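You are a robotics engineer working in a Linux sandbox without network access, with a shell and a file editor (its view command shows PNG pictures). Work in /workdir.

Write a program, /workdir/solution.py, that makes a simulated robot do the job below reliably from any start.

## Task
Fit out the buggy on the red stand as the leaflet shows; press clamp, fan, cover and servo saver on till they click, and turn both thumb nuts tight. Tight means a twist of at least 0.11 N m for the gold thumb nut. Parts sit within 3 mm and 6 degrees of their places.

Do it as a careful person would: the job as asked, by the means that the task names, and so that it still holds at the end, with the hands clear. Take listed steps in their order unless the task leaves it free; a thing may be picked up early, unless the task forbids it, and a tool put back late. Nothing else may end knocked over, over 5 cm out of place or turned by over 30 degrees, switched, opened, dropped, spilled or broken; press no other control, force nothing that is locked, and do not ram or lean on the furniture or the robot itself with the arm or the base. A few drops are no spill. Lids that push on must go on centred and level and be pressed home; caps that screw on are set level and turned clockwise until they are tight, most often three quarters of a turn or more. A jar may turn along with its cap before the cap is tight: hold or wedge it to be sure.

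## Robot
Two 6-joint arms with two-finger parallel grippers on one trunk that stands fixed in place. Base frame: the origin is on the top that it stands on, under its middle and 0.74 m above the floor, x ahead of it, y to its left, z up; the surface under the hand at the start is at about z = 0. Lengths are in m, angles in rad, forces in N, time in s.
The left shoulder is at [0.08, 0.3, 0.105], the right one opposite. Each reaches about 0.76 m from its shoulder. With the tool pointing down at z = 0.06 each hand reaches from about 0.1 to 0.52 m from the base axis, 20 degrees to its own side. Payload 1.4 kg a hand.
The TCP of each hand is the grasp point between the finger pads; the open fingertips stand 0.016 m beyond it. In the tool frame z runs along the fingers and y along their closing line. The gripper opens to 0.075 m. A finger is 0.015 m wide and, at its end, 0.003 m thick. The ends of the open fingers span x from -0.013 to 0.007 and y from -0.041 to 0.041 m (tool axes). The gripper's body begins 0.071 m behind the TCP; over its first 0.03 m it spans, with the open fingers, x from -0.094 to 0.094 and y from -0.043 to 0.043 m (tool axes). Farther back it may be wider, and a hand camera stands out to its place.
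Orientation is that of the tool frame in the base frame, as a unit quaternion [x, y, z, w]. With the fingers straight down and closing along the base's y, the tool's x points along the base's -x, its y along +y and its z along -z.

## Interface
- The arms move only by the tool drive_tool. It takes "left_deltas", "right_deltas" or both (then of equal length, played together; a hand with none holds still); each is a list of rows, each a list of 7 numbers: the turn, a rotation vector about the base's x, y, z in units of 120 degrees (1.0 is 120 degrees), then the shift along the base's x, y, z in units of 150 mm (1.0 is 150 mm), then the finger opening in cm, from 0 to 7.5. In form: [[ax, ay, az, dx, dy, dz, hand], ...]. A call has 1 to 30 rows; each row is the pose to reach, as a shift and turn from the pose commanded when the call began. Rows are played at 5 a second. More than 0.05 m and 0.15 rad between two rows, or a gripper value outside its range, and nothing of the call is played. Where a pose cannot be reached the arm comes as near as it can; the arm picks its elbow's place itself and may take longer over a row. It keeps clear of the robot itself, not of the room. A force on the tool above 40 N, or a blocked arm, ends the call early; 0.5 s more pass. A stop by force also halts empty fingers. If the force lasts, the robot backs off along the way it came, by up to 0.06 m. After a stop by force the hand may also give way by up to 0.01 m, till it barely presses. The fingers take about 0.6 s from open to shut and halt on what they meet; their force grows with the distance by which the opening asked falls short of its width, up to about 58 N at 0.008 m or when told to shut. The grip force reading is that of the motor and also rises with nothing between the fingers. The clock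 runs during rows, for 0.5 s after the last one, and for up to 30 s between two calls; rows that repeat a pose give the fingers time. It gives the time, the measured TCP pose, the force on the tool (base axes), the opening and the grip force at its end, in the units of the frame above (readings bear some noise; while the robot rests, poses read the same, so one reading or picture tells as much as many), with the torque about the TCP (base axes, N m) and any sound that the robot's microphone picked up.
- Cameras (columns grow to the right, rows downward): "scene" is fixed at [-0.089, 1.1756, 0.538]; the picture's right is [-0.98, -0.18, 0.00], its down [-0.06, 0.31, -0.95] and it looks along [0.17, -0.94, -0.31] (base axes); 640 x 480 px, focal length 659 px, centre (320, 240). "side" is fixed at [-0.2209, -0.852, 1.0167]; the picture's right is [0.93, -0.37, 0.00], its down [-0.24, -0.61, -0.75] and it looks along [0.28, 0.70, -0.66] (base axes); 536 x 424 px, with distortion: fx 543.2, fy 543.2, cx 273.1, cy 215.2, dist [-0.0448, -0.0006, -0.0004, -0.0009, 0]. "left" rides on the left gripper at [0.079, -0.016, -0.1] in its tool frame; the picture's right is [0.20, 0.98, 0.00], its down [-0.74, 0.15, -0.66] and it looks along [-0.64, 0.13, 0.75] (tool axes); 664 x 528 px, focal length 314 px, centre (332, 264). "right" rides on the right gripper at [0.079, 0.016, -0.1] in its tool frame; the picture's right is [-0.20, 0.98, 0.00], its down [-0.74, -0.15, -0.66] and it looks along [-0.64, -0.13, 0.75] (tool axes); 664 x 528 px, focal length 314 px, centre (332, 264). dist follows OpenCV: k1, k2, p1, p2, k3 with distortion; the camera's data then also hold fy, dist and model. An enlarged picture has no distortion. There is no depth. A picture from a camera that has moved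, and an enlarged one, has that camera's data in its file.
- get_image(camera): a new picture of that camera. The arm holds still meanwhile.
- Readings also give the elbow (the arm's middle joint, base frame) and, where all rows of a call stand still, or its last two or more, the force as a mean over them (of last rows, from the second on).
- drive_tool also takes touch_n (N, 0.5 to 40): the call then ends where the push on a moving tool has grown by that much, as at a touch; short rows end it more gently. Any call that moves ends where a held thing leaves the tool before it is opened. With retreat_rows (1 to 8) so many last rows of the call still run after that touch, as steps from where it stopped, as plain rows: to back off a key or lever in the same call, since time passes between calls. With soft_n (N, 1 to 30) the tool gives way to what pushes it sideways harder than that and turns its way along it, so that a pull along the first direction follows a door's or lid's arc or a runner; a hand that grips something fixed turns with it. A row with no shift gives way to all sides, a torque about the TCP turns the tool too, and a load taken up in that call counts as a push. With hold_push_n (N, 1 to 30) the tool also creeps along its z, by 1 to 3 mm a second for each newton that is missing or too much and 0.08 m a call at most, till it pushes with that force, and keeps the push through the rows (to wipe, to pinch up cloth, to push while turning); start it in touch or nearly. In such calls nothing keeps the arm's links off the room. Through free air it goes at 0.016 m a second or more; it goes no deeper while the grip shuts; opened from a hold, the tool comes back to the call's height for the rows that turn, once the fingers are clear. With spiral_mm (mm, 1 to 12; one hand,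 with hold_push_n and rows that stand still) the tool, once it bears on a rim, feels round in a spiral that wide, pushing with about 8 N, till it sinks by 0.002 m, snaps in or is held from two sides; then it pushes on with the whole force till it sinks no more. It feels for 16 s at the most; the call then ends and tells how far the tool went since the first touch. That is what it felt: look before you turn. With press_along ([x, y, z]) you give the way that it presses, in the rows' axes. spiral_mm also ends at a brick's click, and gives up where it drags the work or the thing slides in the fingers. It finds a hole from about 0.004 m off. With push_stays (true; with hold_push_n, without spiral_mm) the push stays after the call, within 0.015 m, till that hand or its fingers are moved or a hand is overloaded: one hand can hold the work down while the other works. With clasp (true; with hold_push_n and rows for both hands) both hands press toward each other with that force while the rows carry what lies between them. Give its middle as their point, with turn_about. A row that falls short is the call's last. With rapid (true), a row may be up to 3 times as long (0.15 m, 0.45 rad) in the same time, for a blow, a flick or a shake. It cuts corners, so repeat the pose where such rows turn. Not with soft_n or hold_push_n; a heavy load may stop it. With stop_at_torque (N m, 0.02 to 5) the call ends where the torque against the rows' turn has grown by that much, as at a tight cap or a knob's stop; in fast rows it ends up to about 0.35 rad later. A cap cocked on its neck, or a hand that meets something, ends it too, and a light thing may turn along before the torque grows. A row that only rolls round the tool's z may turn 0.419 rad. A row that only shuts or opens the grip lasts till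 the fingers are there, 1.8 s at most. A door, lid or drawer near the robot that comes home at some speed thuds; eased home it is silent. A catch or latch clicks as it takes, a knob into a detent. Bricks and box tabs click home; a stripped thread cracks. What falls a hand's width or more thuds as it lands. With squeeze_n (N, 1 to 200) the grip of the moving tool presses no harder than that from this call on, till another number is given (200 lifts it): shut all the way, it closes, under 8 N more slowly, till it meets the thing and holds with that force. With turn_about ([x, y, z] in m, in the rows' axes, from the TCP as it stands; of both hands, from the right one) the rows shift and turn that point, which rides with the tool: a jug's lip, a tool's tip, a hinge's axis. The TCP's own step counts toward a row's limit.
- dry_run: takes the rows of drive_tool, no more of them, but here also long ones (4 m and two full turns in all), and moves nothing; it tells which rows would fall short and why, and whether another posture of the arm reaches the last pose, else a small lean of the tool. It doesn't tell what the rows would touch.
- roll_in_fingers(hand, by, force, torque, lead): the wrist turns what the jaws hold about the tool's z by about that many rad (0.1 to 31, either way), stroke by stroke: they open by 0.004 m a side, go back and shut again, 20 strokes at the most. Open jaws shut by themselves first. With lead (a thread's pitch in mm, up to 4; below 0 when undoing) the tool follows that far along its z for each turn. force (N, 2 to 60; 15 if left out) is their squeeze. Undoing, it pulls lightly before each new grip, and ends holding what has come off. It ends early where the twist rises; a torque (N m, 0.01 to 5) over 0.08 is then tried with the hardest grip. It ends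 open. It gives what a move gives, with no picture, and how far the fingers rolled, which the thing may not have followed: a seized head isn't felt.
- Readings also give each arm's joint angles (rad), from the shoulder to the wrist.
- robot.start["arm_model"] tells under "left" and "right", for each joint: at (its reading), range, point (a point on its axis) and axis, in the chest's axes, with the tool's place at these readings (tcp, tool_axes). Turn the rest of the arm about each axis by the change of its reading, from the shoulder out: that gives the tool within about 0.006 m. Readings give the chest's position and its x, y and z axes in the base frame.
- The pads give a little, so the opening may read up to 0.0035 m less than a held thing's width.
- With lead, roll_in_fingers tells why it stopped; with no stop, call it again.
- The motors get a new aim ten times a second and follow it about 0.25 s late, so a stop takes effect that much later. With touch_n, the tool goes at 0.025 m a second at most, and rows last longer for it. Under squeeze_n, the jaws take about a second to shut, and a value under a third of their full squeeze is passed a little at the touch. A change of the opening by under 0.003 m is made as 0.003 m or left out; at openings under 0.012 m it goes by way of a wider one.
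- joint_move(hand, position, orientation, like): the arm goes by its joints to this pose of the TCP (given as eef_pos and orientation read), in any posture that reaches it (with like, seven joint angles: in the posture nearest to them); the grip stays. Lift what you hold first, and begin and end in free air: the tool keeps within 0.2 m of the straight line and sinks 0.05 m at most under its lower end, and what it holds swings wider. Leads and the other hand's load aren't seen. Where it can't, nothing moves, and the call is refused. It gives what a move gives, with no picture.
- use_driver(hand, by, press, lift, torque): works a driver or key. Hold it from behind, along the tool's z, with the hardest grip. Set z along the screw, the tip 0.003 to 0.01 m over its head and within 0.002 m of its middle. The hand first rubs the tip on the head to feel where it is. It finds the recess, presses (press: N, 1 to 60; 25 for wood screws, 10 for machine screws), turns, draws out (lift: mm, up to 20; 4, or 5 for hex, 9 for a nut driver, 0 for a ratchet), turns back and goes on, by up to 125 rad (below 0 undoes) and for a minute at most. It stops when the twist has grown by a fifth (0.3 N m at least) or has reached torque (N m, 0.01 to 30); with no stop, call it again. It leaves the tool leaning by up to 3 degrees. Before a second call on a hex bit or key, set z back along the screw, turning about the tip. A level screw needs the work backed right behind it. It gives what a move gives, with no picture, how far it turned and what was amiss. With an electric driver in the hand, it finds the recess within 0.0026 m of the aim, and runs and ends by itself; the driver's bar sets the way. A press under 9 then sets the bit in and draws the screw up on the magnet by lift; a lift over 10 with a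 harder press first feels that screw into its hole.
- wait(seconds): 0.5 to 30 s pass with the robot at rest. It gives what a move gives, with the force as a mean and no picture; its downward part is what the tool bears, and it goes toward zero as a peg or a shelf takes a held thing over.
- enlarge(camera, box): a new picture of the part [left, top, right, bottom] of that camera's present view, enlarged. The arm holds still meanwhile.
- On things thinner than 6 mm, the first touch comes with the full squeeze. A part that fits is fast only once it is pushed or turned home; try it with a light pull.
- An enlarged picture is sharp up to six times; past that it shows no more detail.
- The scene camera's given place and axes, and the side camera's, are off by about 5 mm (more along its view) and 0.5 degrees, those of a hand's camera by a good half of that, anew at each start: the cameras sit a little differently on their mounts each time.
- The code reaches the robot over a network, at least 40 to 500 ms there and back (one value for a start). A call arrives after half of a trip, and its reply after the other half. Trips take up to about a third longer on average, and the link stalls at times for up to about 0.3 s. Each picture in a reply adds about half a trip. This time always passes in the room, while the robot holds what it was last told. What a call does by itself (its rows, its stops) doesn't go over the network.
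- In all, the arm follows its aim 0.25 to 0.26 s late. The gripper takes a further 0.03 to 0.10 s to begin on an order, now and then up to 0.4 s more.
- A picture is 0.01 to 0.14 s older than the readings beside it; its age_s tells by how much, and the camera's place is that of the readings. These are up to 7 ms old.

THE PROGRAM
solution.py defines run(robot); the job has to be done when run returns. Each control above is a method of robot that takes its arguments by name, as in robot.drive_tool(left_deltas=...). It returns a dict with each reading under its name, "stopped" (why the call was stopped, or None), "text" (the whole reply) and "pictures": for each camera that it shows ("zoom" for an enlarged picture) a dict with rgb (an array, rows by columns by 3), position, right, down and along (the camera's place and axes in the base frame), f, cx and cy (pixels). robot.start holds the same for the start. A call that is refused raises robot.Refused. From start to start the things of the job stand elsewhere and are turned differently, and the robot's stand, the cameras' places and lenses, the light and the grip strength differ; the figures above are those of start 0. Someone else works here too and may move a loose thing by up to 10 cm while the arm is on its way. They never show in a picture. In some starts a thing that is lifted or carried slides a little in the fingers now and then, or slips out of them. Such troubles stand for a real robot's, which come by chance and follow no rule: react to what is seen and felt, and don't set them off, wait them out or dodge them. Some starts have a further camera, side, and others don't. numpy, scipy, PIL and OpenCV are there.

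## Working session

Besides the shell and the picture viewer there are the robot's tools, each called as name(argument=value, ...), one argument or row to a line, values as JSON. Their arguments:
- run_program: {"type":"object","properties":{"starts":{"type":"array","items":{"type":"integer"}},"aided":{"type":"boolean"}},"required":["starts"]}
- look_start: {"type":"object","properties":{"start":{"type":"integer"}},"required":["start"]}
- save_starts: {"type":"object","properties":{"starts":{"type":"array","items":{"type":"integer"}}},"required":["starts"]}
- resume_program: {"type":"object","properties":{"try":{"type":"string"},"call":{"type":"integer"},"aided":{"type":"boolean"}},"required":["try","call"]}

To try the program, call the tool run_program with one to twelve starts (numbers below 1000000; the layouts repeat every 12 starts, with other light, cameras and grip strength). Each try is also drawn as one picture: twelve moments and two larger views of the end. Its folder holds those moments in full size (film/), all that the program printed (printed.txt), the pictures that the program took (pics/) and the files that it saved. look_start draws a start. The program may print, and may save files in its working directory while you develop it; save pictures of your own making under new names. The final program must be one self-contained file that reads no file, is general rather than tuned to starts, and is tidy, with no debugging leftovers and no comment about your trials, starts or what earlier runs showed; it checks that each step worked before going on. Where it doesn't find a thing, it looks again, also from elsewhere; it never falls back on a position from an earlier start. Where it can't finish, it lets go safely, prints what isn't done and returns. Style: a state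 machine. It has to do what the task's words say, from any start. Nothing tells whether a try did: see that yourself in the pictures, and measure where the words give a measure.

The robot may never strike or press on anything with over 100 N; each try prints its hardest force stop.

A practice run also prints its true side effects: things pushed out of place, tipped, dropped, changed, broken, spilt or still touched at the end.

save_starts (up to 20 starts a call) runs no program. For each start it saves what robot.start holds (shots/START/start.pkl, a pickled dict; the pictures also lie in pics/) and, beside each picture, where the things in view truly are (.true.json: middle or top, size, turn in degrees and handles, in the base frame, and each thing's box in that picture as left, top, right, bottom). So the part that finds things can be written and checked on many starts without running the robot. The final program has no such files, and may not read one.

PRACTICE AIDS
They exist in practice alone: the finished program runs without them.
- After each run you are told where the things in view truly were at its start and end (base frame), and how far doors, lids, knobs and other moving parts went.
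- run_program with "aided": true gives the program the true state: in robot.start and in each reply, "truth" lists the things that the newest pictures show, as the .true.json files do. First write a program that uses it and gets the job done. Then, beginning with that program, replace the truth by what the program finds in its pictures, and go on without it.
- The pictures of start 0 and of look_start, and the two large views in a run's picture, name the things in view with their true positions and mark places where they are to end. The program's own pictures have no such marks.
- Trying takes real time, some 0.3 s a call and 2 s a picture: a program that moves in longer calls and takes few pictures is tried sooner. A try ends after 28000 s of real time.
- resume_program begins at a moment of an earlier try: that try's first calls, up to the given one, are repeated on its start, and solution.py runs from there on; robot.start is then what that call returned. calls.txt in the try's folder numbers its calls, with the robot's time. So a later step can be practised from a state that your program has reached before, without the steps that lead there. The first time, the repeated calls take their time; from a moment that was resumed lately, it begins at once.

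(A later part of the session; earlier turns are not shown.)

```bash
cd /workdir && cat src/s1_geometry.py src/s5_planning.py src/s6_arm.py
```

```text
import contextlib
import copy
import functools
import itertools
import types

import cv2
import numpy as np
from scipy import ndimage, stats
from scipy.spatial import ConvexHull
from scipy.spatial.transform import Rotation
from devlog import note, show  # DEV

# ----------------------------------------------------------------------------------------------------------------------
# Poses (4 x 4 matrices; most functions also take stacks of them)
# ----------------------------------------------------------------------------------------------------------------------
MM = 0.001
DEG = np.pi / 180
X, Y, Z = np.eye(3)


def rot(axis, angle):
    """Rotation about the x (0), y (1) or z (2) axis."""
    angle = np.asarray(angle, float)
    i, j = (axis + 1) % 3, (axis + 2) % 3
    r = np.zeros(angle.shape + (3, 3))
    r[..., axis, axis] = 1
    r[..., i, i] = r[..., j, j] = np.cos(angle)
    r[..., j, i] = np.sin(angle)
    r[..., i, j] = -r[..., j, i]
    return r


def pose(r=np.eye(3), p=(0, 0, 0)):
    r, p = np.asarray(r, float), np.asarray(p, float)
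    m = np.zeros(np.broadcast(r[..., 0, 0], p[..., 0]).shape + (4, 4))
    m[..., :3, :3], m[..., :3, 3], m[..., 3, 3] = r, p, 1
    return m


def flat(x, y, z=0.0, yaw=0.0):
    return pose(rot(2, yaw), np.stack(np.broadcast_arrays(x, y, z), -1))


def inv(m):
    r = np.swapaxes(m[..., :3, :3], -1, -2)
    return pose(r, -np.einsum('...ij,...j->...i', r, m[..., :3, 3]))


def apply(m, points):
    points = np.asarray(points)
    if m.ndim == 2:
        return points @ m[:3, :3].T + m[:3, 3]
    return points @ np.swapaxes(m[..., :3, :3], -1, -2) + (m[..., None, :3, 3] if points.ndim > 1 else m[..., :3, 3])


def turn(vector):
    return Rotation.from_rotvec(np.array(vector, float)).as_matrix()


def turn_of(r):
    return Rotation.from_matrix(r).as_rotvec()


def nudge(step):
    """The pose of a small step: three shifts, then a rotation vector."""
    return pose(turn(step[3:]), step[:3])


def step_of(m):
    return np.concatenate([m[..., :3, 3], turn_of(m[..., :3, :3])], -1)


def covariance_in(frame, spread):
    """The covariance of a step whose spread is given in another frame, which has this pose."""
    r = frame[:3, :3]
    change = np.block([[r, np.cross(frame[:3, 3], r.T).T], [0 * r, r]]) * spread
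    return change @ change.T


def shifted(m, shift):
    out = m.copy()
    out[..., :3, 3] += shift
    return out


def between(a, b, t):
    """Poses on the straight way from a (t = 0) to b (t = 1)."""
    t = np.asarray(t, float)[..., None]
    return pose(turn(t * turn_of(b[:3, :3] @ a[:3, :3].T)) @ a[:3, :3], a[:3, 3] + t * (b[:3, 3] - a[:3, 3]))


def apart(a, b):
    """Distance and angle between two poses."""
    step = step_of(inv(a) @ b)
    return norm(step[..., :3]), norm(step[..., 3:])


def norm(v):
    return np.sqrt(np.einsum('...i,...i', v, v))


def unit(v):
    v = np.asarray(v, float)
    return v / np.maximum(norm(v), 1e-12)[..., None]


def yaw_of(m):
    return np.arctan2(m[..., 1, 0], m[..., 0, 0])


def wrap(angle, period=2 * np.pi):
    return (angle + period / 2) % period - period / 2


def squared_up(r):
    u, _, v = np.linalg.svd(r)
    return u @ v


# ----------------------------------------------------------------------------------------------------------------------
# Arm kinematics. Joints: base turn, shoulder, elbow, wrist pitch, wrist swing, wrist roll; the same signs on both arms.
# ----------------------------------------------------------------------------------------------------------------------
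HANDS = ('left', 'right')
SIDE = {'left': 1, 'right': -1}
JOINT_AXES = (2, 1, 1, 1, 0, 2)
JOINT_OFFSETS = ((0, 0, 0), (0.02, 0, 0), (0, 0, 0.264), (-0.06, 0, 0.245), (0, 0, 0.074), (0, 0, 0))
TCP_OFFSET = np.array([0.044, 0, 0.1663])
LOWER = np.array([-2.58, -1.536, 0.035, -1.536, -1.536, -2.059])
UPPER = np.array([2.58, 2.059, 3.054, 1.536, 1.536, 2.059])
DOWN = np.diag([-1.0, 1.0, -1.0])
JOINTS_AT = {angle: pose([rot(axis, angle * DEG) for axis in JOINT_AXES], JOINT_OFFSETS) for angle in (0, 90, 180)}


def arm_base(hand):
    return np.array([0.06, 0.3 * SIDE[hand], 0.105])


def link_frames(hand, q):
    """The frames behind the six joints, then that of the tool."""
    q, fixed = np.asarray(q, float)[..., None, None], (JOINTS_AT[0] + JOINTS_AT[180]) / 2
    joints = fixed + np.cos(q) * (JOINTS_AT[0] - fixed) + np.sin(q) * (JOINTS_AT[90] - fixed)
    frames = [shifted(joints[..., 0, :, :], arm_base(hand))]
    for k in range(1, 6):
        frames.append(frames[-1] @ joints[..., k, :, :])
    return frames + [frames[-1] @ pose(p=TCP_OFFSET)]


def forward(hand, q):
    return link_frames(hand, q)[-1]


def jacobian(hand, q):
    frames = link_frames(hand, q)
    axes = np.stack([f[..., :3, a] for f, a in zip(frames, JOINT_AXES)], -2)
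    levers = np.stack([frames[-1][..., :3, 3] - f[..., :3, 3] for f in frames[:6]], -2)
    return np.swapaxes(np.concatenate([np.cross(axes, levers), axes], -1), -1, -2)


def inverse(hand, tool):
    """Joint angles (elbow up) for a tool pose, and how far they keep from the ends of their ranges (< 0: out of reach)."""
    r = tool[..., :3, :3]
    wrist = tool[..., :3, 3] - r @ TCP_OFFSET - arm_base(hand)
    yaw = np.arctan2(wrist[..., 1], wrist[..., 0])
    local = rot(2, -yaw) @ r
    swing = -np.arcsin(np.clip(local[..., 1, 2], -1, 1))
    pitch = np.arctan2(local[..., 0, 2], local[..., 2, 2]) % (2 * np.pi)
    roll = np.arctan2(local[..., 1, 0], local[..., 1, 1])
    out = np.hypot(wrist[..., 0], wrist[..., 1]) - 0.02 - 0.074 * np.sin(pitch)
    up = wrist[..., 2] - 0.074 * np.cos(pitch)
    upper, fore = 0.264, np.hypot(0.245, 0.06)
    cosine = (out ** 2 + up ** 2 - upper ** 2 - fore ** 2) / (2 * upper * fore)
    bend = np.arccos(np.clip(cosine, -1, 1))
    shoulder = np.arctan2(out, up) - np.arctan2(fore * np.sin(bend), upper + fore * np.cos(bend))
    elbow = bend + np.arctan2(0.06, 0.245)
    q = np.stack([yaw, shoulder, elbow, pitch - shoulder - elbow, swing, roll], -1)
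    return q, np.minimum(np.minimum(q - LOWER, UPPER - q).min(-1), 2 * (0.97 - cosine))


def camera_mount(hand):
    s = SIDE[hand]
    axes = np.array([[0.203 * s, 0.9792, 0], [-0.7385, 0.1531 * s, -0.6566], [-0.643, 0.1333 * s, 0.7542]])
    return pose(squared_up(axes.T), (0.0787, -0.0165 * s, -0.1001))
from s3_models import *  # DEV
from s4_vision import *  # DEV

# ----------------------------------------------------------------------------------------------------------------------
# Room for the arms
# ----------------------------------------------------------------------------------------------------------------------
def distance_to(things, points, reach=FIELD_REACH):
    """Distance of points from the nearest of some (shape, pose) pairs, up to reach."""
    columns = np.ascontiguousarray(points.reshape(-1, 3).T)
    distance = np.full(columns.shape[1], reach)
    places, lows, highs = map(np.array, zip(*[(where, shape.low, shape.high) for shape, where in things]))
    middles = np.einsum('kij,kj->ki', places[:, :3, :3], lows + highs) / 2 + places[:, :3, 3]
    halves = np.einsum('kij,kj->ki', np.abs(places[:, :3, :3]), highs - lows) / 2 + reach
    for k in np.nonzero(((middles + halves > columns.min(1)) & (middles - halves < columns.max(1))).all(1))[0]:
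        near = np.nonzero((np.abs(columns - middles[k, :, None]) < halves[k, :, None]).all(0))[0]
        if len(near):
            local = places[k, :3, :3].T @ (columns.take(near, 1) - places[k, :3, 3:])
            distance[near] = np.minimum(distance[near], things[k][0].distance(local))
    return distance.reshape(points.shape[:-1])


def placed(frames, spheres):
    """Spheres given in a frame, for each of a stack of such frames."""
    centres = apply(frames, spheres[:, :3])
    return np.concatenate([centres, np.broadcast_to(spheres[:, 3:], centres.shape[:-1] + (1,))], -1)


def sphere_gap(a, b):
    """The least gap between many spheres and some others, for each of a stack; gaps over 0.1 are not told apart."""
    a = np.ascontiguousarray(np.swapaxes(a, -1, -2), np.float32)
    if b.ndim == 2:
        stack = (*range(a.ndim - 2), -1)
        outside = np.maximum(a[..., :3, :].min(stack) - b[:, :3], b[:, :3] - a[..., :3, :].max(stack))
        b = b[norm(np.maximum(outside, 0)) < 0.2]
    b = np.float32(b)
    squares = -2 * b[..., :3] @ a[..., :3, :] + (a[..., :3, :] ** 2).sum(-2, keepdims=True) + norm(b[..., :3])[..., None] ** 2
    return ((np.sqrt(np.abs(squares)) - b[..., 3:]).min(-2, initial=1) - a[..., 3, :]).min(-1)


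def finger_cloud(gap, points=FINGER_POINTS):
    one = points + Y * gap / 2
    return np.vstack([one, one * (1, -1, 1)])


@functools.lru_cache(maxsize=40)
def finger_spheres(gap):
    rows = [((0, 2, 12), (0, 6, -14), 9), ((-14, 4, -2), (-24, 6, -14), 9), ((-4, 10, -28), (-34, 10, -28), 15),
            ((-6, 14, -54), (-80, 14, -60), 20)]
    one = np.vstack([beads(*row) for row in rows]) + (0, gap / 2, 0, 0)
    return np.vstack([one, one * (1, -1, 1, 1)])


def arm_spheres(hand, frames, gap):
    """Spheres round the links, the palm and the fingers."""
    links = [placed(frames[k], spheres) for k, spheres in LINK_SPHERES]
    return links + [placed(frames[6], palm_spheres(hand)), placed(frames[6], finger_spheres(gap))]


def own_room(hand, q, gap):
    """How far a posture is from those that the robot refuses, as it keeps well off its own body."""
    frames = link_frames(hand, q)
    upper, _, wrist, _, palm, _ = arm_spheres(hand, frames, 0)
    fingers = placed(frames[6], np.pad(finger_cloud(gap, FINGER_EDGES), ((0, 0), (0, 1))))
    spheres = np.concatenate([wrist - (0, 0, 0, 0.012), palm - (0, 0, 0, 0.006), fingers], -2)
    return np.minimum((distance_to(KEEP_OUT, spheres[..., :3]) - spheres[..., 3]).min(-1),
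                      sphere_gap(spheres[..., wrist.shape[-2]:, :], upper) - 0.005)


class Space:
    """Tells how much room an arm has in given postures, with its fingers and what they hold."""

    def __init__(self, arm, things, other, gap, load=None):
        self.arm, self.things, self.other, self.gap, self.outline = arm, things, other, gap, FINGER_POINTS
        self.load = None if load is None else np.c_[load, np.zeros(len(load))]

    def room(self, spheres):
        distance = distance_to(self.things, spheres[..., :3])
        distance[distance > 0.99 * FIELD_REACH] = 1
        return (np.minimum(distance, spheres[..., 2]) - spheres[..., 3]).min(-1)

    def body(self, q, frames=None):
        """Room round the arm up to the palm; the links are known less well and count as thicker."""
        frames = frames or self.arm.frames(q)
        upper, fore, wrist, neck, palm, fingers = arm_spheres(self.arm.hand, frames, self.gap)
        ahead = ((frames[4] - frames[0])[..., :3, 3] * frames[0][..., :3, 0]).sum(-1)
        links, outer = np.concatenate([fore, wrist, neck], -2), np.concatenate([palm, fingers], -2)
        gaps = [self.room(palm), self.room(links) - 0.006, self.room(upper[..., 2:, :]) - 0.006,
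                2 * own_room(self.arm.hand, q, self.gap), sphere_gap(outer, upper), sphere_gap(outer, fore) - 0.004,
                sphere_gap(np.concatenate([upper, links, outer], -2), self.other) - 0.02, ahead - 0.03]
        return np.min(gaps, 0)

    def fingers(self, tools, gap=None, things=None):
        """Room round the fingers themselves, the table left aside."""
        cloud = finger_cloud(self.gap if gap is None else gap, self.outline)
        return distance_to(self.things if things is None else things, apply(tools, cloud), 0.02).min(-1)

    def all(self, q):
        """Room for travelling."""
        frames = self.arm.frames(q)
        room = np.minimum(self.body(q, frames), self.room(placed(frames[6], finger_spheres(self.gap))) + 0.003)
        if self.load is not None:
            load = placed(frames[6], self.load)
            links = np.concatenate([placed(frames[k], spheres) for k, spheres in LINK_SPHERES[:2]], -2)
            room = np.min([room, self.room(load), sphere_gap(load, self.other) - 0.01, sphere_gap(load, links)], 0)
        return room

    def clear_way(self, a, b, ends, margin):
        """Whether the straight way between two postures is free; near the ends of the trip less room will do."""
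        q = np.linspace(a, b, int(joint_span(b - a) / 0.012) + 2)
        need = np.min([np.minimum(margin, room - 0.001 + 0.2 * joint_span(q - end)) for end, room in ends], 0)
        return all((self.all(q[k::4]) >= need[k::4]).all() for k in (2, 0, 1, 3) if len(q) > k)

    def route(self, start, goal):
        """Postures that lead from start to goal with as much room as is easily had; None if there is no way."""
        ends = list(zip((start, goal), self.all(np.array([start, goal]))))
        if self.clear_way(start, goal, ends, 0.022):
            return [start, goal]
        for margin, tries in ((0.022, 150), (0.014, 250), (0.008, 800)):
            way = self.joined([self.climbs(q, ends, margin) for q in (start, goal)], ends, margin, tries)
            if way:
                return self.shortened(way, ends, margin)
        return None

    def climbs(self, q, ends, margin):
        """The ways from a posture straight up to several heights, as far as they are free."""
        ways = [[q]]
        for higher, reach in zip(*self.arm.solve(pose(p=Z * [[0.03], [0.07], [0.12]]) @ self.arm.tool(q))):
            if reach < 0.01 or not self.clear_way(ways[-1][-1], higher, ends, margin):
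                break
            ways.append(ways[-1] + [higher])
        return ways

    def joined(self, trees, ends, margin, tries):
        """Grows two trees of ways till they meet."""
        for out, back in sorted(itertools.product(*trees), key=lambda pair: len(pair[0] + pair[1])):
            if self.clear_way(out[-1], back[-1], ends, margin):
                return out + back[::-1]
        (start, _), (goal, _) = ends
        random = np.random.default_rng(tries)
        for count in range(tries):
            grown, other = trees[count % 2], trees[1 - count % 2]
            centre = grown[random.integers(len(grown))][-1] if count % 3 else start + random.random() * (goal - start)
            aim = centre + (0, -0.15, 0, 0, 0, 0) + random.normal(size=6) * random.uniform(0.05, 0.3 + count / 600)
            aim = np.clip(aim, LOWER + 0.02, UPPER - 0.02)
            branch = min(grown, key=lambda path: joint_span(path[-1] - aim))
            if self.all(aim[None])[0] < margin or not self.clear_way(branch[-1], aim, ends, margin):
                continue
            grown.append(branch + [aim])
            for path in sorted(other, key=lambda path: joint_span(path[-1] - aim))[:2]:
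                if self.clear_way(aim, path[-1], ends, margin):
                    way = grown[-1] + path[::-1]
                    return way[::-1] if count % 2 else way
        return None

    def shortened(self, way, ends, margin):
        short = [way[0]]
        while len(way) > 1:
            k = next(k for k in range(len(way) - 1, 0, -1) if k == 1 or self.clear_way(way[0], way[k], ends, margin))
            way = way[k:]
            short.append(way[0])
        return short


def joint_span(change):
    """About how far the hand travels for a change of the joints."""
    return norm(change * (0.45, 0.45, 0.35, 0.27, 0.18, 0.12))
from s5_planning import *  # DEV

# ----------------------------------------------------------------------------------------------------------------------
# An arm: its true kinematics, learnt from pictures of the buggy, its motion and its camera
# ----------------------------------------------------------------------------------------------------------------------
OPEN = 0.075
LINK_WEIGHTS = ((1, 12.2, (0, 0, 0.132)), (2, 8.3, (-0.054, 0, 0.122)), (3, 4.5, (0, 0, 0.055)), (4, 3.4, (0, 0, 0)),
                (5, 5.4, (0.005, 0, 0.07)))
JOINT_LAG = np.array([0.004, 0.014, 0.007, 0.007, 0.010, 0.005])
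JOINT_STIFFNESS = np.array([80, 80, 80, 10, 10, 10])
JOINT_LEVERS = np.array([0.35, 0.35, 0.3, 0.25, 0.18, 0.06])
JOINT_PLAY = np.array([0.002, 0.002, 0.002, 0.003, 0.003, 0.004])
ERROR_SPREAD = np.r_[0.025, 0.025, 0.01, 0.006, 0.008, 0.02,        # the arm's foot: shift and turn
                     0.001, 0.012, 0.012, 0.06, 0.06, 0.06,         # the joints' zeros
                     0.001, 0.002, 0.003, 0.008, 0.008, 0.005,      # the joints' give, rad per N m
                     0.0015, 0.0015, 0.0015, 0.005, 0.005, 0.001]   # the hand on the wrist: shift and turn


class Trouble(Exception):
    """A step did not go as it should."""


class Stopped(Trouble):
    """The robot has ended a move early."""


class Link:
    """The connection to the robot, with its latest readings."""

    def __init__(self, robot):
        self.robot, self.state, self.clicks = robot, robot.start, 0

    def call(self, name, **arguments):
        try:
            reply = getattr(self.robot, name)(**arguments)
        except self.robot.Refused as refusal:
            raise Trouble(f'{name} was refused: {refusal}') from None
        self.clicks += any(sound in str(reply.get('heard')) for sound in ('click', 'snap'))
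        if 'left_eef_pos' in reply:
            self.state = reply
        return reply


def camera_of(picture):
    return pose(squared_up(np.array([picture[k] for k in ('right', 'down', 'along')]).T), picture['position'])


def gravity_torques(frames):
    moment, weight, torques = 0, 0, []
    for k, mass, centre in reversed(LINK_WEIGHTS):
        moment, weight = moment + mass * apply(frames[k], centre), weight + mass
        lever, axis = moment - weight * frames[k][..., :3, 3], frames[k][..., :3, JOINT_AXES[k]]
        torques.append(lever[..., 0] * axis[..., 1] - lever[..., 1] * axis[..., 0])
    return np.stack([0 * torques[0]] + torques[::-1], -1)


class Sight:
    """Pictures taken from one posture, and where the camera then stood."""

    def __init__(self, arm, views, q):
        self.arm, self.views, self.q, self.gap = arm, views, q, arm.gap
        self.camera = arm.tool(q) @ arm.mount
        self.located = False

    @property
    def tool(self):
        return self.camera @ inv(self.arm.mount)

    @property
    def hand(self):
        return hand_shape(round(self.gap / MM)), inv(self.arm.mount)

    def seen(self, things):
        """(shape, pose) pairs as the camera has them, and the hand."""
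        return [(shape, inv(self.camera) @ where) for shape, where in things] + [self.hand]


class Arm:
    def __init__(self, link, hand):
        self.link, self.hand = link, hand
        self.origin, self.errors = np.eye(4), np.zeros(len(ERROR_SPREAD))
        self.covariance, self.fixes = np.diag(ERROR_SPREAD ** 2), []
        self.mount = camera_mount(hand)
        self.stated_mount = inv(forward(hand, self.q)) @ camera_of(link.state['pictures'][hand])
        self.commanded, self.grip, self.load, self.held = self.q, OPEN, None, None
        self.sag, self.push, self.failures = np.zeros(6), np.zeros(6), []

    def reading(self, name):
        return np.array(self.link.state[f'{self.hand}_{name}'], float)

    @property
    def q(self):
        """The joint readings, refined by the finer reading of the tool's place."""
        a, s = self.reading('joint angles'), -SIDE[self.hand]
        q = np.array([s * a[0], a[1], a[3], a[4], s * (a[5] - np.pi / 2), s * a[6]])
        slopes = jacobian(self.hand, q)[:3]
        miss = self.reading('eef_pos') - forward(self.hand, q)[:3, 3]
        return q + slopes.T @ np.linalg.solve(slopes @ slopes.T + 0.02 * np.eye(3), miss)

    @property
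    def gap(self):
        return float(self.reading('opening'))

    @property
    def base(self):
        return self.origin @ nudge(self.errors[:6])

    # Kinematics

    def bend(self, q, errors):
        """How far the true joint angles lie from their readings."""
        return errors[6:12] + errors[12:18] * gravity_torques(link_frames(self.hand, q + errors[6:12]))

    def frames(self, q, errors=None):
        errors = self.errors if errors is None else errors
        base = self.origin @ nudge(errors[:6])
        frames = [base @ frame for frame in link_frames(self.hand, q + self.bend(q, errors))]
        return frames[:-1] + [frames[-1] @ nudge(errors[18:])]

    def tool(self, q=None):
        return self.frames(self.q if q is None else q)[-1]

    def solve(self, tools):
        """The joint readings at which the tool truly has these poses, and their distance from the limits."""
        true, margin = inverse(self.hand, inv(self.base) @ tools @ inv(nudge(self.errors[18:])))
        q = true - self.errors[6:12]
        for _ in range(2):
            q = true - self.bend(q, self.errors)
        return q, np.minimum(margin, np.minimum(q - LOWER, UPPER - q).min(-1))

    def misses(self, q, buggy, errors):
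        """By what step the buggy, seen at these poses in the camera, lies off the world's origin."""
        return step_of(self.frames(q, errors)[-1] @ self.mount @ buggy)

    def slopes(self, q, buggy):
        here = self.misses(q, buggy, self.errors)
        steps = np.eye(len(self.errors)) * 1e-5
        return here, np.stack([(self.misses(q, buggy, self.errors + step) - here) / 1e-5 for step in steps], -1)

    @staticmethod
    def scatter(slopes):
        """The covariance that the play in the joints leaves."""
        play = slopes[..., 6:12] * JOINT_PLAY
        return play @ np.swapaxes(play, -1, -2) + np.diag(np.square([0.0003] * 3 + [0.001] * 3))

    def doubt(self, sight):
        """The covariance of the world's pose in a sight."""
        slopes = self.slopes(sight.q, inv(sight.camera))[1]
        return slopes @ self.covariance @ slopes.T + self.scatter(slopes)

    def learn(self, q, fit):
        """Adds one sighting of the buggy and fits the arm's errors to all of them."""
        self.fixes.append((q, fit.where, fit.information))
        postures, seen, information = map(np.array, zip(*self.fixes))
        for _ in range(3):
            miss, slopes = self.slopes(postures, seen)
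            weight = np.linalg.solve(np.eye(6) + information @ self.scatter(slopes), information)
            if len(self.fixes) > 4:
                weight /= 1 + np.einsum('ni,nij,nj->n', miss, weight, miss)[:, None, None] / 40
            weighted = np.swapaxes(slopes, 1, 2) @ weight
            self.covariance = np.linalg.inv((weighted @ slopes).sum(0) + np.diag(ERROR_SPREAD ** -2.0))
            self.errors -= self.covariance @ (np.einsum('nij,nj->i', weighted, miss) + self.errors / ERROR_SPREAD ** 2)

    # Motion

    def rows(self, commands, grip=None, **options):
        """Plays joint commands, one to a row."""
        self.grip = self.grip if grip is None else grip
        commands = np.clip(commands, LOWER, UPPER)
        for first in range(0, len(commands), 30):
            start, tools = forward(self.hand, self.commanded), forward(self.hand, commands[first:first + 30])
            turns = turn_of(tools[:, :3, :3] @ start[:3, :3].T) / (120 * DEG)
            shifts = (tools[:, :3, 3] - start[:3, 3]) / 0.15
            rows = np.c_[turns, shifts, np.full(len(tools), np.clip(self.grip, 0, OPEN) * 100)]
            reply = self.link.call('drive_tool', **{f'{self.hand}_deltas': rows.tolist()}, **options)
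            self.commanded = commands[first + len(tools) - 1]
            if reply['stopped'] or 'out of reach' in reply['text']:
                self.relax()
                raise Stopped(f'the {self.hand} arm stopped: {reply["stopped"] or "a pose was out of reach"}')

    def relax(self):
        """Commands the posture that the arm is in, which takes all force off it."""
        self.commanded, self.push = self.q, np.zeros(6)
        tool = forward(self.hand, self.commanded)
        self.link.call('joint_move', hand=self.hand, position=tool[:3, 3].tolist(),
                       orientation=Rotation.from_matrix(tool[:3, :3]).as_quat().tolist(),
                       like=self.reading('joint angles').tolist())

    def play(self, commands, grip=None, **options):
        """Plays commands with as many rows between them as a row's limits ask for."""
        rows = [self.commanded]
        for q in np.clip(commands, LOWER, UPPER):
            for count in itertools.count(1):
                way = np.linspace(rows[-1], q, count + 1)
                tools = forward(self.hand, way)
                distance, angle = apart(tools[:-1], tools[1:])
                if distance.max() < 0.045 and angle.max() < 0.14:
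                    break
            rows += list(way[1:])
        self.rows(rows[1:], grip, **options)

    def follow(self, way, grip=None, push=0, **options):
        """Moves through postures, leading each joint by as much as its friction makes it trail."""
        lead, commands = np.clip(self.commanded - self.q - self.offset(self.q) - self.push, -JOINT_LAG, JOINT_LAG), []
        for a, b in zip([self.q, *way], way):
            lead = np.clip(lead + 4 * (b - a), -JOINT_LAG, JOINT_LAG)
            commands.append(b + 0.9 * lead + self.offset(b))
        pushes, self.push = np.linspace(self.push, push + np.zeros(6), len(way) + 1)[1:], push + np.zeros(6)
        self.play(commands + pushes, grip, **options)

    def glide(self, tools, step=0.012, grip=None, force=None, point=None):
        """Moves the tool on straight lines through some poses, by `step` a row, and builds up a force at a point."""
        way = []
        for a, b in zip([self.tool(), *tools], tools):
            distance, angle = apart(a, b)
            way += list(between(a, b, np.linspace(0, 1, int(max(distance, 0.15 * angle) / step) + 2)[1:]))
        way = self.solve(np.array(way))[0]
        self.follow(way, grip, 0 if force is None else self.bearing(way[-1], force, point))

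    def settle(self, tool, tolerance, tries=3):
        """Works the joints through their friction till the tool has a pose; its height may be twice as far off."""
        goal = self.solve(tool)[0]
        for _ in range(tries):
            q, here = self.q, self.tool()
            if norm((here - tool)[:3, 3] * (1, 1, 0.5)) < tolerance and apart(here, tool)[1] < 15 * tolerance:
                return
            sign, off = np.sign(goal - q), np.abs(goal - q) * JOINT_LEVERS > 0.0003
            first = np.where(off, q + self.offset(q) + 0.6 * sign * JOINT_LAG, self.commanded)
            last = np.where(off, goal + self.offset(q) + 0.85 * sign * JOINT_LAG, self.commanded)
            self.play(np.linspace(first, last, 3))
            moved = (self.q - q) * sign > 0.001
            self.sag = self.sag + off * np.where(moved, 0.4 * (goal - self.q), 0.0015 * sign)

    def bearing(self, q, force, point=None):
        """How far the joints' commands have to lie beyond a posture for the tool to bear on a point with a force."""
        lever = np.zeros(3) if point is None else point - self.tool(q)[:3, 3]
        return np.r_[force, np.cross(lever, force)] @ jacobian(self.hand, q + self.errors[6:12]) / JOINT_STIFFNESS

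    def offset(self, q):
        """What is added to a command to bear the load, and for the sag that has been found in this posture."""
        return self.sag + (self.bearing(q, Z * self.load.kind.weight) if self.load else 0)

    def set_grip(self, gap, squeeze=200):
        self.rows([self.commanded] * 2, gap, squeeze_n=squeeze)

    # Pictures

    def picture(self, box=None):
        if box is None:
            return self.link.call('get_image', camera=self.hand)['pictures'][self.hand]
        return self.link.call('enlarge', camera=self.hand, box=[float(v) for v in box])['pictures']['zoom']

    def look(self, boxes=(None,)):
        pictures = [self.picture(box) for box in boxes]
        q = inverse(self.hand, camera_of(pictures[0]) @ inv(self.stated_mount))[0]
        return Sight(self, [View(picture) for picture in pictures], q)


LENS = np.array([332, 264, 313.8])


def box_round(points, least=2.0, most=5.0):
    """The box of a hand camera's picture that shows points given in the camera's frame, enlarged within bounds."""
    pixels = points[:, :2] / np.maximum(points[:, 2:], 0.02) * LENS[2] + LENS[:2]
    low, high = pixels.min(0), pixels.max(0)
    half = LENS[:2] / np.clip((2 * LENS[:2] / (high - low + 1)).min(), least, most)
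    middle = np.clip((low + high) / 2, half, 2 * LENS[:2] - half)
    return [*(middle - half), *(middle + half)]


def cameras_facing(target, distances, elevations, azimuths, pixel=(332, 115)):
    """Camera poses, in every spin, that show the target at a given pixel."""
    distance, elevation, azimuth, spin = [
        a.ravel() for a in np.meshgrid(distances, elevations, azimuths, np.arange(24) * 15 * DEG)]
    ray = unit(np.r_[pixel - LENS[:2], LENS[2]])
    to_axis = turn(unit(np.cross(ray, Z)) * np.arccos(ray[2]))
    aim = rot(2, azimuth) @ rot(1, -np.pi / 2 - elevation)
    return pose(aim @ rot(2, spin) @ to_axis, target - distance[:, None] * aim[:, :, 2])
```

```bash
cd /workdir && cat src/s9_handling.py
```

```text
from s8_sighting import *  # DEV
from devtruth import versus, nut_truth  # DEV

# ----------------------------------------------------------------------------------------------------------------------
# Handwork
# ----------------------------------------------------------------------------------------------------------------------
NUT_TWIST = 0.13     # N m; the stop goes by what the twist has beyond the joints' friction
NUT_SQUEEZE = 40     # N; with this grip the fingers slip on the knurl before the thread can strip


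class Lost(Trouble):
    """A part is not where it was believed to be."""


class Hand:
    """What an arm does with parts."""

    def __init__(self, bench, arm):
        self.bench, self.arm = bench, arm

    @property
    def where(self):
        """The pose of the part in the hand."""
        return self.arm.tool() @ self.arm.held

    def go(self, tool, gap=None):
        self.bench.travel(self.arm, self.arm.solve(tool)[0], gap)

    def carry(self, poses, step=0.012, force=None, point=None):
        """Leads the part through some poses; at the last one it bears with a force on a point given in its own frame."""
        point = apply(poses[-1], np.zeros(3) if point is None else point)
        self.arm.glide([where @ inv(self.arm.held) for where in poses], step, None, force, point)

    def hover(self, where, tolerance=0.0006):
        self.carry([where])
        self.arm.settle(where @ inv(self.arm.held), tolerance)

    # Taking and leaving

    def grab(self, part, hold):
        """Has a last look at a part, and closes the fingers on it."""
        arm, kind = self.arm, part.kind
        self.go(shifted(hold.tool, hold.open_way[-1]), hold.gap)
        part.where = hold.where
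        sight = arm.look([zoom_on(arm, corners_round(kind, part.where))])
        fit = fit_part(self.bench, sight, part, [0.006, 0.006, 0.001, 0.006, 0.006, 0.1], 0.05)
        if fit.points > 40:
            if fit.score < 0.3:
                raise Lost(f'the {kind.name} is not where it was')
            part.where = sight.camera @ fit.where
        versus(part, part.where)  # DEV
        tool = part.where @ hold.grasp
        near = shifted(tool, unit(hold.open_way[0]) * min(0.01, norm(hold.open_way[0])))
        arm.glide([shifted(tool, offset) for offset in hold.open_way[::-1]] + [near])
        arm.settle(near, 0.001, 2)
        arm.glide([tool], 0.003)
        arm.settle(tool, 0.001, 2)
        miss = (inv(tool) @ arm.tool())[:3, 3]
        if norm(miss) > 0.005:
            note('miss', miss * 1000, arm.reading('force'))  # DEV
            raise Trouble(f'the fingers do not get round the {kind.name}')
        arm.set_grip(0)
        note('grip', miss * 1000, arm.gap * 1000, hold.width * 1000, arm.reading('gripper_force'), arm.reading('force'))  # DEV
        if not self.grips(hold):
            self.leave(hold.gap, hold.open_way)
            raise Lost(f'the fingers did not close on the {kind.name} as they should')
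        arm.load, arm.held = part, shifted(inv(hold.grasp), -miss * (1, 0, 1))

    def lift(self, hold):
        tool = self.arm.tool()
        self.arm.glide([shifted(tool, offset) for offset in hold.loaded_way], 0.008)
        note('lifted', self.arm.gap * 1000, self.arm.reading('force'), (self.arm.tool() - tool)[:3, 3] * 1000 - hold.loaded_way[-1] * 1000)  # DEV

    def grips(self, hold):
        return abs(self.arm.gap + 0.0007 - hold.width) < 0.003

    def check_load(self, sight=None):
        """Finds how the part sits in the fingers; tells whether it could be made out."""
        arm = self.arm
        if arm.gap < 0.003:
            raise Lost(f'the {arm.load.kind.name} has left the fingers')
        fit = fit_load(self.bench, sight or arm.look([zoom_on(arm, corners_round(arm.load.kind, self.where))]))
        if fit.score > 0.4:
            arm.held = arm.mount @ fit.where
        return fit.score > 0.5

    def has_slid(self, hold):
        slip = self.arm.held @ hold.grasp
        return norm(apply(slip, TIP) - TIP) > 0.007 or norm(turn_of(slip[:3, :3])) > 10 * DEG

    def leave(self, gap, way):
        """Opens the fingers and draws the hand back."""
        arm = self.arm
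        arm.load = None
        arm.glide([arm.tool()])
        arm.set_grip(gap)
        tool = arm.tool()
        arm.glide([shifted(tool, offset) for offset in way], 0.008)

    def back_off(self):
        """Draws the hand, and what it holds, into free air."""
        arm, space = self.arm, self.bench.space(self.arm)
        if space.all(arm.q[None])[0] < 0.008:
            tool, load = arm.tool(), apply(arm.held, skin(arm.load.kind)) if arm.load else finger_cloud(arm.gap, FINGER_EDGES)
            way = way_out(space, tool, arm.gap, load)[1] or [unit(Z - tool[:3, 2]) * 0.03]
            arm.glide([shifted(tool, offset) for offset in way], 0.006)

    def let_go(self, gap):
        self.arm.load = None
        self.arm.set_grip(max(self.arm.gap, gap))
        self.back_off()

    def land(self, where, beyond=0.004):
        """Lowers the part to a pose and some way beyond; tells how far above that pose it comes to rest."""
        self.hover(shifted(where, Z * 0.003))
        self.carry([shifted(where, -Z * beyond)], 0.0015)
        return (self.where - where)[2, 3]

    def put_down(self, hold):
        part = self.arm.load
        self.go(shifted(hold.tool, hold.loaded_way[-1]))
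        self.check_load()
        self.carry([shifted(hold.where, offset) for offset in hold.loaded_way[::-1]])
        self.land(hold.where)
        part.where = resting(part.kind, self.where)
        note('put down', *self.off(hold.where))  # DEV
        self.leave(hold.gap, hold.open_way)

    # Raking

    def rake(self, sweep):
        """Pushes a part along with the strap, bit by bit for as long as it yields, and comes back the same way."""
        arm, part = self.arm, sweep.pushed
        self.go(shifted(sweep.tool, sweep.loaded_way[-1]))
        sight = arm.look([None, zoom_on(arm, corners_round(STRAP, self.where))])
        self.check_load(sight)
        world = fit_buggy(self.bench, sight)
        start = sweep.where if world is None else world @ sweep.where
        way = [shifted(start, offset) for offset in sweep.loaded_way]
        self.carry(way[::-1], 0.008)
        self.hover(start, 0.001)
        for offset in along([sweep.shift], 0.025):
            self.carry([shifted(start, offset)], 0.006, unit(offset) * 0.5 * part.kind.weight, apply(inv(start), part.middle))
            note('raked', offset * 1000, *self.off(shifted(start, offset)))  # DEV
            if (shifted(start, offset) - self.where)[:3, 3] @ unit(offset) > 0.012:
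                break
        part.where = shifted(part.where, unit(sweep.shift) * max((self.where - start)[:3, 3] @ unit(sweep.shift) - RAKE_GAP, 0))
        self.carry([start, *way], 0.01)

    # Seating

    def sight_seat(self, seat):
        """Looks at the part in the hand and at its seat; gives the seat as the arm has it."""
        arm, kind = self.arm, self.arm.load.kind
        sight = arm.look([None, zoom_on(arm, np.vstack([corners_round(kind, where) for where in (seat, self.where)]))])
        self.check_load(sight)
        world = fit_buggy(self.bench, sight)
        if world is None:
            raise Trouble('the buggy is not where it was')
        arm.load.where = sight.tool @ arm.held
        versus(arm.load, arm.load.where)  # DEV
        for base in self.bench.parts:
            if base.kind.name == kind.base:
                fit = fit_part(self.bench, sight, base, [0.0005, 0.0005, 0.0003, 0.005, 0.005, 0.015])
                base.where = sight.camera @ fit.where if fit.score > 0.5 else base.where
                versus(base, base.where)  # DEV
                seat = base.where @ inv(base.seat) @ seat
        return world @ seat

    def approach(self, hold, wary):
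        """Brings the part over its seat; gives the seat as the arm has it. If wary, a part that has slid is not seated."""
        kind = self.arm.load.kind
        self.go(shifted(hold.tool, hold.loaded_way[-1]))
        if (not self.check_load() or self.has_slid(hold)) and wary:
            raise Trouble(f'the {kind.name} does not sit well in the fingers')
        self.carry([shifted(hold.where, offset) for offset in hold.loaded_way[:0:-1] + [Z * (kind.entry + 0.007)]])
        seat = self.sight_seat(hold.where)
        self.hover(shifted(seat, Z * (kind.entry + 0.004)), 0.001)
        return seat

    def seat(self, hold, wary):
        """Puts the part in its place and presses it on if it has to click; the fingers stay on it."""
        kind = self.arm.load.kind
        way_in = {MOTOR: self.lay_in, CLAMP: self.clip_on, SAVER: self.slip_on, STRAP: self.slip_on, NUT: self.slip_on}
        seat = self.approach(hold, wary)
        for _ in range(3):
            clicks = self.arm.link.clicks
            with contextlib.suppress(Stopped):
                if way_in.get(kind, self.slide_in)(seat) and (kind.button is None or self.press(clicks)):
                    return
            if self.arm.link.clicks > clicks and kind.button is not None or not self.comes_off():
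                return
            self.carry([shifted(self.where, Z * 0.003), shifted(seat, Z * (kind.entry + 0.007))], 0.004)
            seat = self.sight_seat(hold.where)
        raise Trouble(f'the {kind.name} does not go into its place')

    def lay_in(self, seat):
        """Lowers the motor behind its front plate, and then along that plate past the stop at its rear."""
        ahead = seat[:3, 0]
        self.hover(shifted(seat, Z * (MOTOR.entry + 0.003) - ahead * 0.0025), 0.001)
        self.carry([shifted(seat, Z * 0.014 - ahead * 0.0025)], 0.002)
        note('behind', *self.off(seat))  # DEV
        for height in (0.014, 0.006):
            self.carry([shifted(seat, Z * height + ahead * 0.0015)], 0.0012, ahead * 1.3)
            note('along', *self.off(seat))  # DEV
        self.carry([shifted(seat, Z * (MOTOR.drop - 0.001))], 0.0012)
        note('laid', *self.off(seat))  # DEV
        return (self.where - seat)[2, 3] < MOTOR.drop + 0.003

    def clip_on(self, seat):
        height = self.land(shifted(seat, Z * CLAMP.rim), 0.006)
        note('laid', *self.off(seat))  # DEV
        return height < 0.006

    def slip_on(self, seat):
        """Taps the part on its studs, each time where its holes are the most likely to meet them, till it sinks.

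        The first tap is meant to miss. It tells how high the studs are, and so how far the camera was out along its view.
        """
        kind, tool = self.arm.load.kind, self.arm.tool()
        guesses = np.random.default_rng(0).normal(size=(400, 3)) * (0.0013, 0.0013, 0.004 * (kind is STRAP))
        chances, bias = np.ones(len(guesses)), np.zeros(3)

        def nearness(a, b):
            return np.exp(-(norm((a - b) * (1, 1, 0.08 * (kind is STRAP))) / 0.0011) ** 2)

        view = (tool @ self.arm.mount - seat)[:3, 3]
        rise = self.tap(seat, np.r_[unit(inv(seat)[:2, :3] @ tool[:3, 1]) * 0.0038, 0])[1]
        seat = shifted(seat, np.clip(rise, -0.0035, 0.0035) * np.r_[0.6 * view[:2] / view[2], 1])
        for _ in range(14):
            aim = guesses[(nearness(guesses[:, None], guesses) @ chances).argmax()] - bias
            tried, rise = self.tap(seat, aim)
            if rise > -0.0011:
                seat = shifted(seat, Z * 0.5 * rise)
            elif self.sink(seat, max(kind.rim - 0.005, 0)) < 0.7 * kind.rim:
                return kind is not STRAP or self.sink(seat, 0) < 0.003
            chances *= 1 - 0.75 * nearness(guesses, tried)
            bias += 0.35 * (tried - aim - bias)
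        return False

    def tap(self, seat, aim):
        """Sets the part on its studs at an (x, y, yaw); gives the one at which it rests, and how far above their tops."""
        rim = self.arm.load.kind.rim
        top = seat @ flat(*aim[:2], rim, aim[2])
        above = shifted(top, Z * 0.003)
        self.carry([shifted(self.where, Z * max(0, (above - self.where)[2, 3])), above, top], 0.0015)
        note('tap', aim * 1000)  # DEV
        height = self.sink(seat, rim - 0.001)
        here = inv(seat) @ self.where
        return np.r_[here[:2, 3], yaw_of(here)], height - rim

    def sink(self, seat, height):
        """Pushes the part straight down toward a height over its seat; gives the height that it gets to."""
        here = inv(seat) @ self.where
        self.carry([seat @ flat(*here[:2, 3], height, yaw_of(here))] * 2, 0.002, -Z * 3.5)
        note('   sink', height * 1000, *self.off(seat))  # DEV
        return (self.where - seat)[2, 3]

    def off(self, seat):  # DEV
        return np.r_[(self.where - seat)[:3, 3] * 1000, turn_of((self.where @ inv(seat))[:3, :3]) / DEG], self.arm.reading('force')  # DEV

    def slide_in(self, seat):
        """Sets the part on the rim of its tray, dips one corner into it, slides that home and brings the rest down."""
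        kind = self.arm.load.kind
        way = np.r_[np.sign(inv(seat)[:2, :3] @ self.arm.tool()[:3, 0] + 0.01 * np.array([1, -1])) * (kind.corner != 0), 0]
        low = np.r_[kind.corner, 0] * way
        onward, push = seat[:3, :3] @ way, 1.8 + 0.4 * kind.weight
        start = shifted(seat, Z * kind.rim - onward * (0.0024 + 0.0002 * kind.weight))
        rim = self.land(start)
        note('rim', *self.off(seat))  # DEV
        angles = 0.0015 / np.clip(np.abs(kind.corner), 0.0143, 0.0344) * np.sign(low[:2])
        dip = pose(turn([-angles[1], angles[0], 0]))
        self.carry([shifted(start, Z * rim) @ dip], 0.003, -Z * 3, low)
        note('dip', *self.off(seat))  # DEV
        home = shifted(seat, onward * 0.0007 + Z * rim)
        self.carry([shifted(home, Z * kind.rim) @ dip], 0.001, onward * push - Z * 2, low)
        note('slid', *self.off(seat))  # DEV
        self.carry([shifted(home, Z * (kind.rim - 0.002)), home], 0.002, onward * push - Z * 4)
        note('level', *self.off(seat))  # DEV
        self.carry([shifted(seat, Z * rim)], 0.001, -Z * 4)
        note('down', *self.off(seat))  # DEV
        return kind.button is not None or (self.where - seat)[2, 3] - rim < 0.4 * kind.rim

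    def press(self, clicks):
        """Pushes the part straight down, harder and harder; tells whether it has clicked."""
        where, button, link = self.where, self.arm.load.kind.button, self.arm.link
        for force in range(9, 50, 6):
            if link.clicks > clicks or self.arm.reading('force')[2] > 28:
                break
            self.carry([where] * 2, 0.001, -Z * force, button * (1, 1, 0))
            note('press', force, *self.off(where))  # DEV
        self.carry([where] * 2, 0.001)
        return link.clicks > clicks

    def comes_off(self):
        """Tries the part with a pull that is too light to lift the buggy."""
        where = self.where
        self.carry([shifted(where, Z * 0.007)], 0.002)
        note('pull', *self.off(where))  # DEV
        if (self.where - where)[2, 3] > 0.0025:
            return True
        self.carry([where], 0.002)
        return False

    # Tightening

    def tighten(self, arc):
        """Turns a nut stroke by stroke, till the twist has ended two strokes on end."""
        arm, stops = self.arm, 0
        self.go(shifted(arc[0], Z * 0.035), NUT_GAP)
        world = fit_buggy(self.bench, arm.look([None, FAR_HALF]))
        arc = arc if world is None else world @ arc
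        arm.glide([arc[0]], 0.008)
        for stroke in range(450 // len(arc)):
            arm.settle(arc[0], 0.001, 2)
            starting = stroke * len(arc) < 50
            arm.set_grip(0, 12 if starting else NUT_SQUEEZE)
            if abs(arm.gap - 0.019) > 0.003:
                raise Lost('the thumb nut is not on its stud')
            stops = stops + 1 if self.meets_twist(arc, 2 * starting) else 0
            reached = apart(arc, arm.tool())[1].argmin()
            note('stroke', stroke, stops, reached, arm.reading('wrist_torque'), nut_truth(arc))  # DEV
            arm.set_grip(NUT_GAP)
            if stops == 2:
                break
            arm.follow(arm.solve(arc[reached::-1])[0])
        arm.glide([shifted(arm.tool(), Z * 0.04)], 0.008)
        return stops == 2

    def meets_twist(self, arc, push):
        way = self.arm.solve(arc[1:])[0]
        try:
            self.arm.follow(way, push=self.arm.bearing(way[len(way) // 2], -Z * push), stop_at_torque=NUT_TWIST)
        except Stopped as stop:
            if 'torque' not in str(stop):
                raise
            return True
        return False
```

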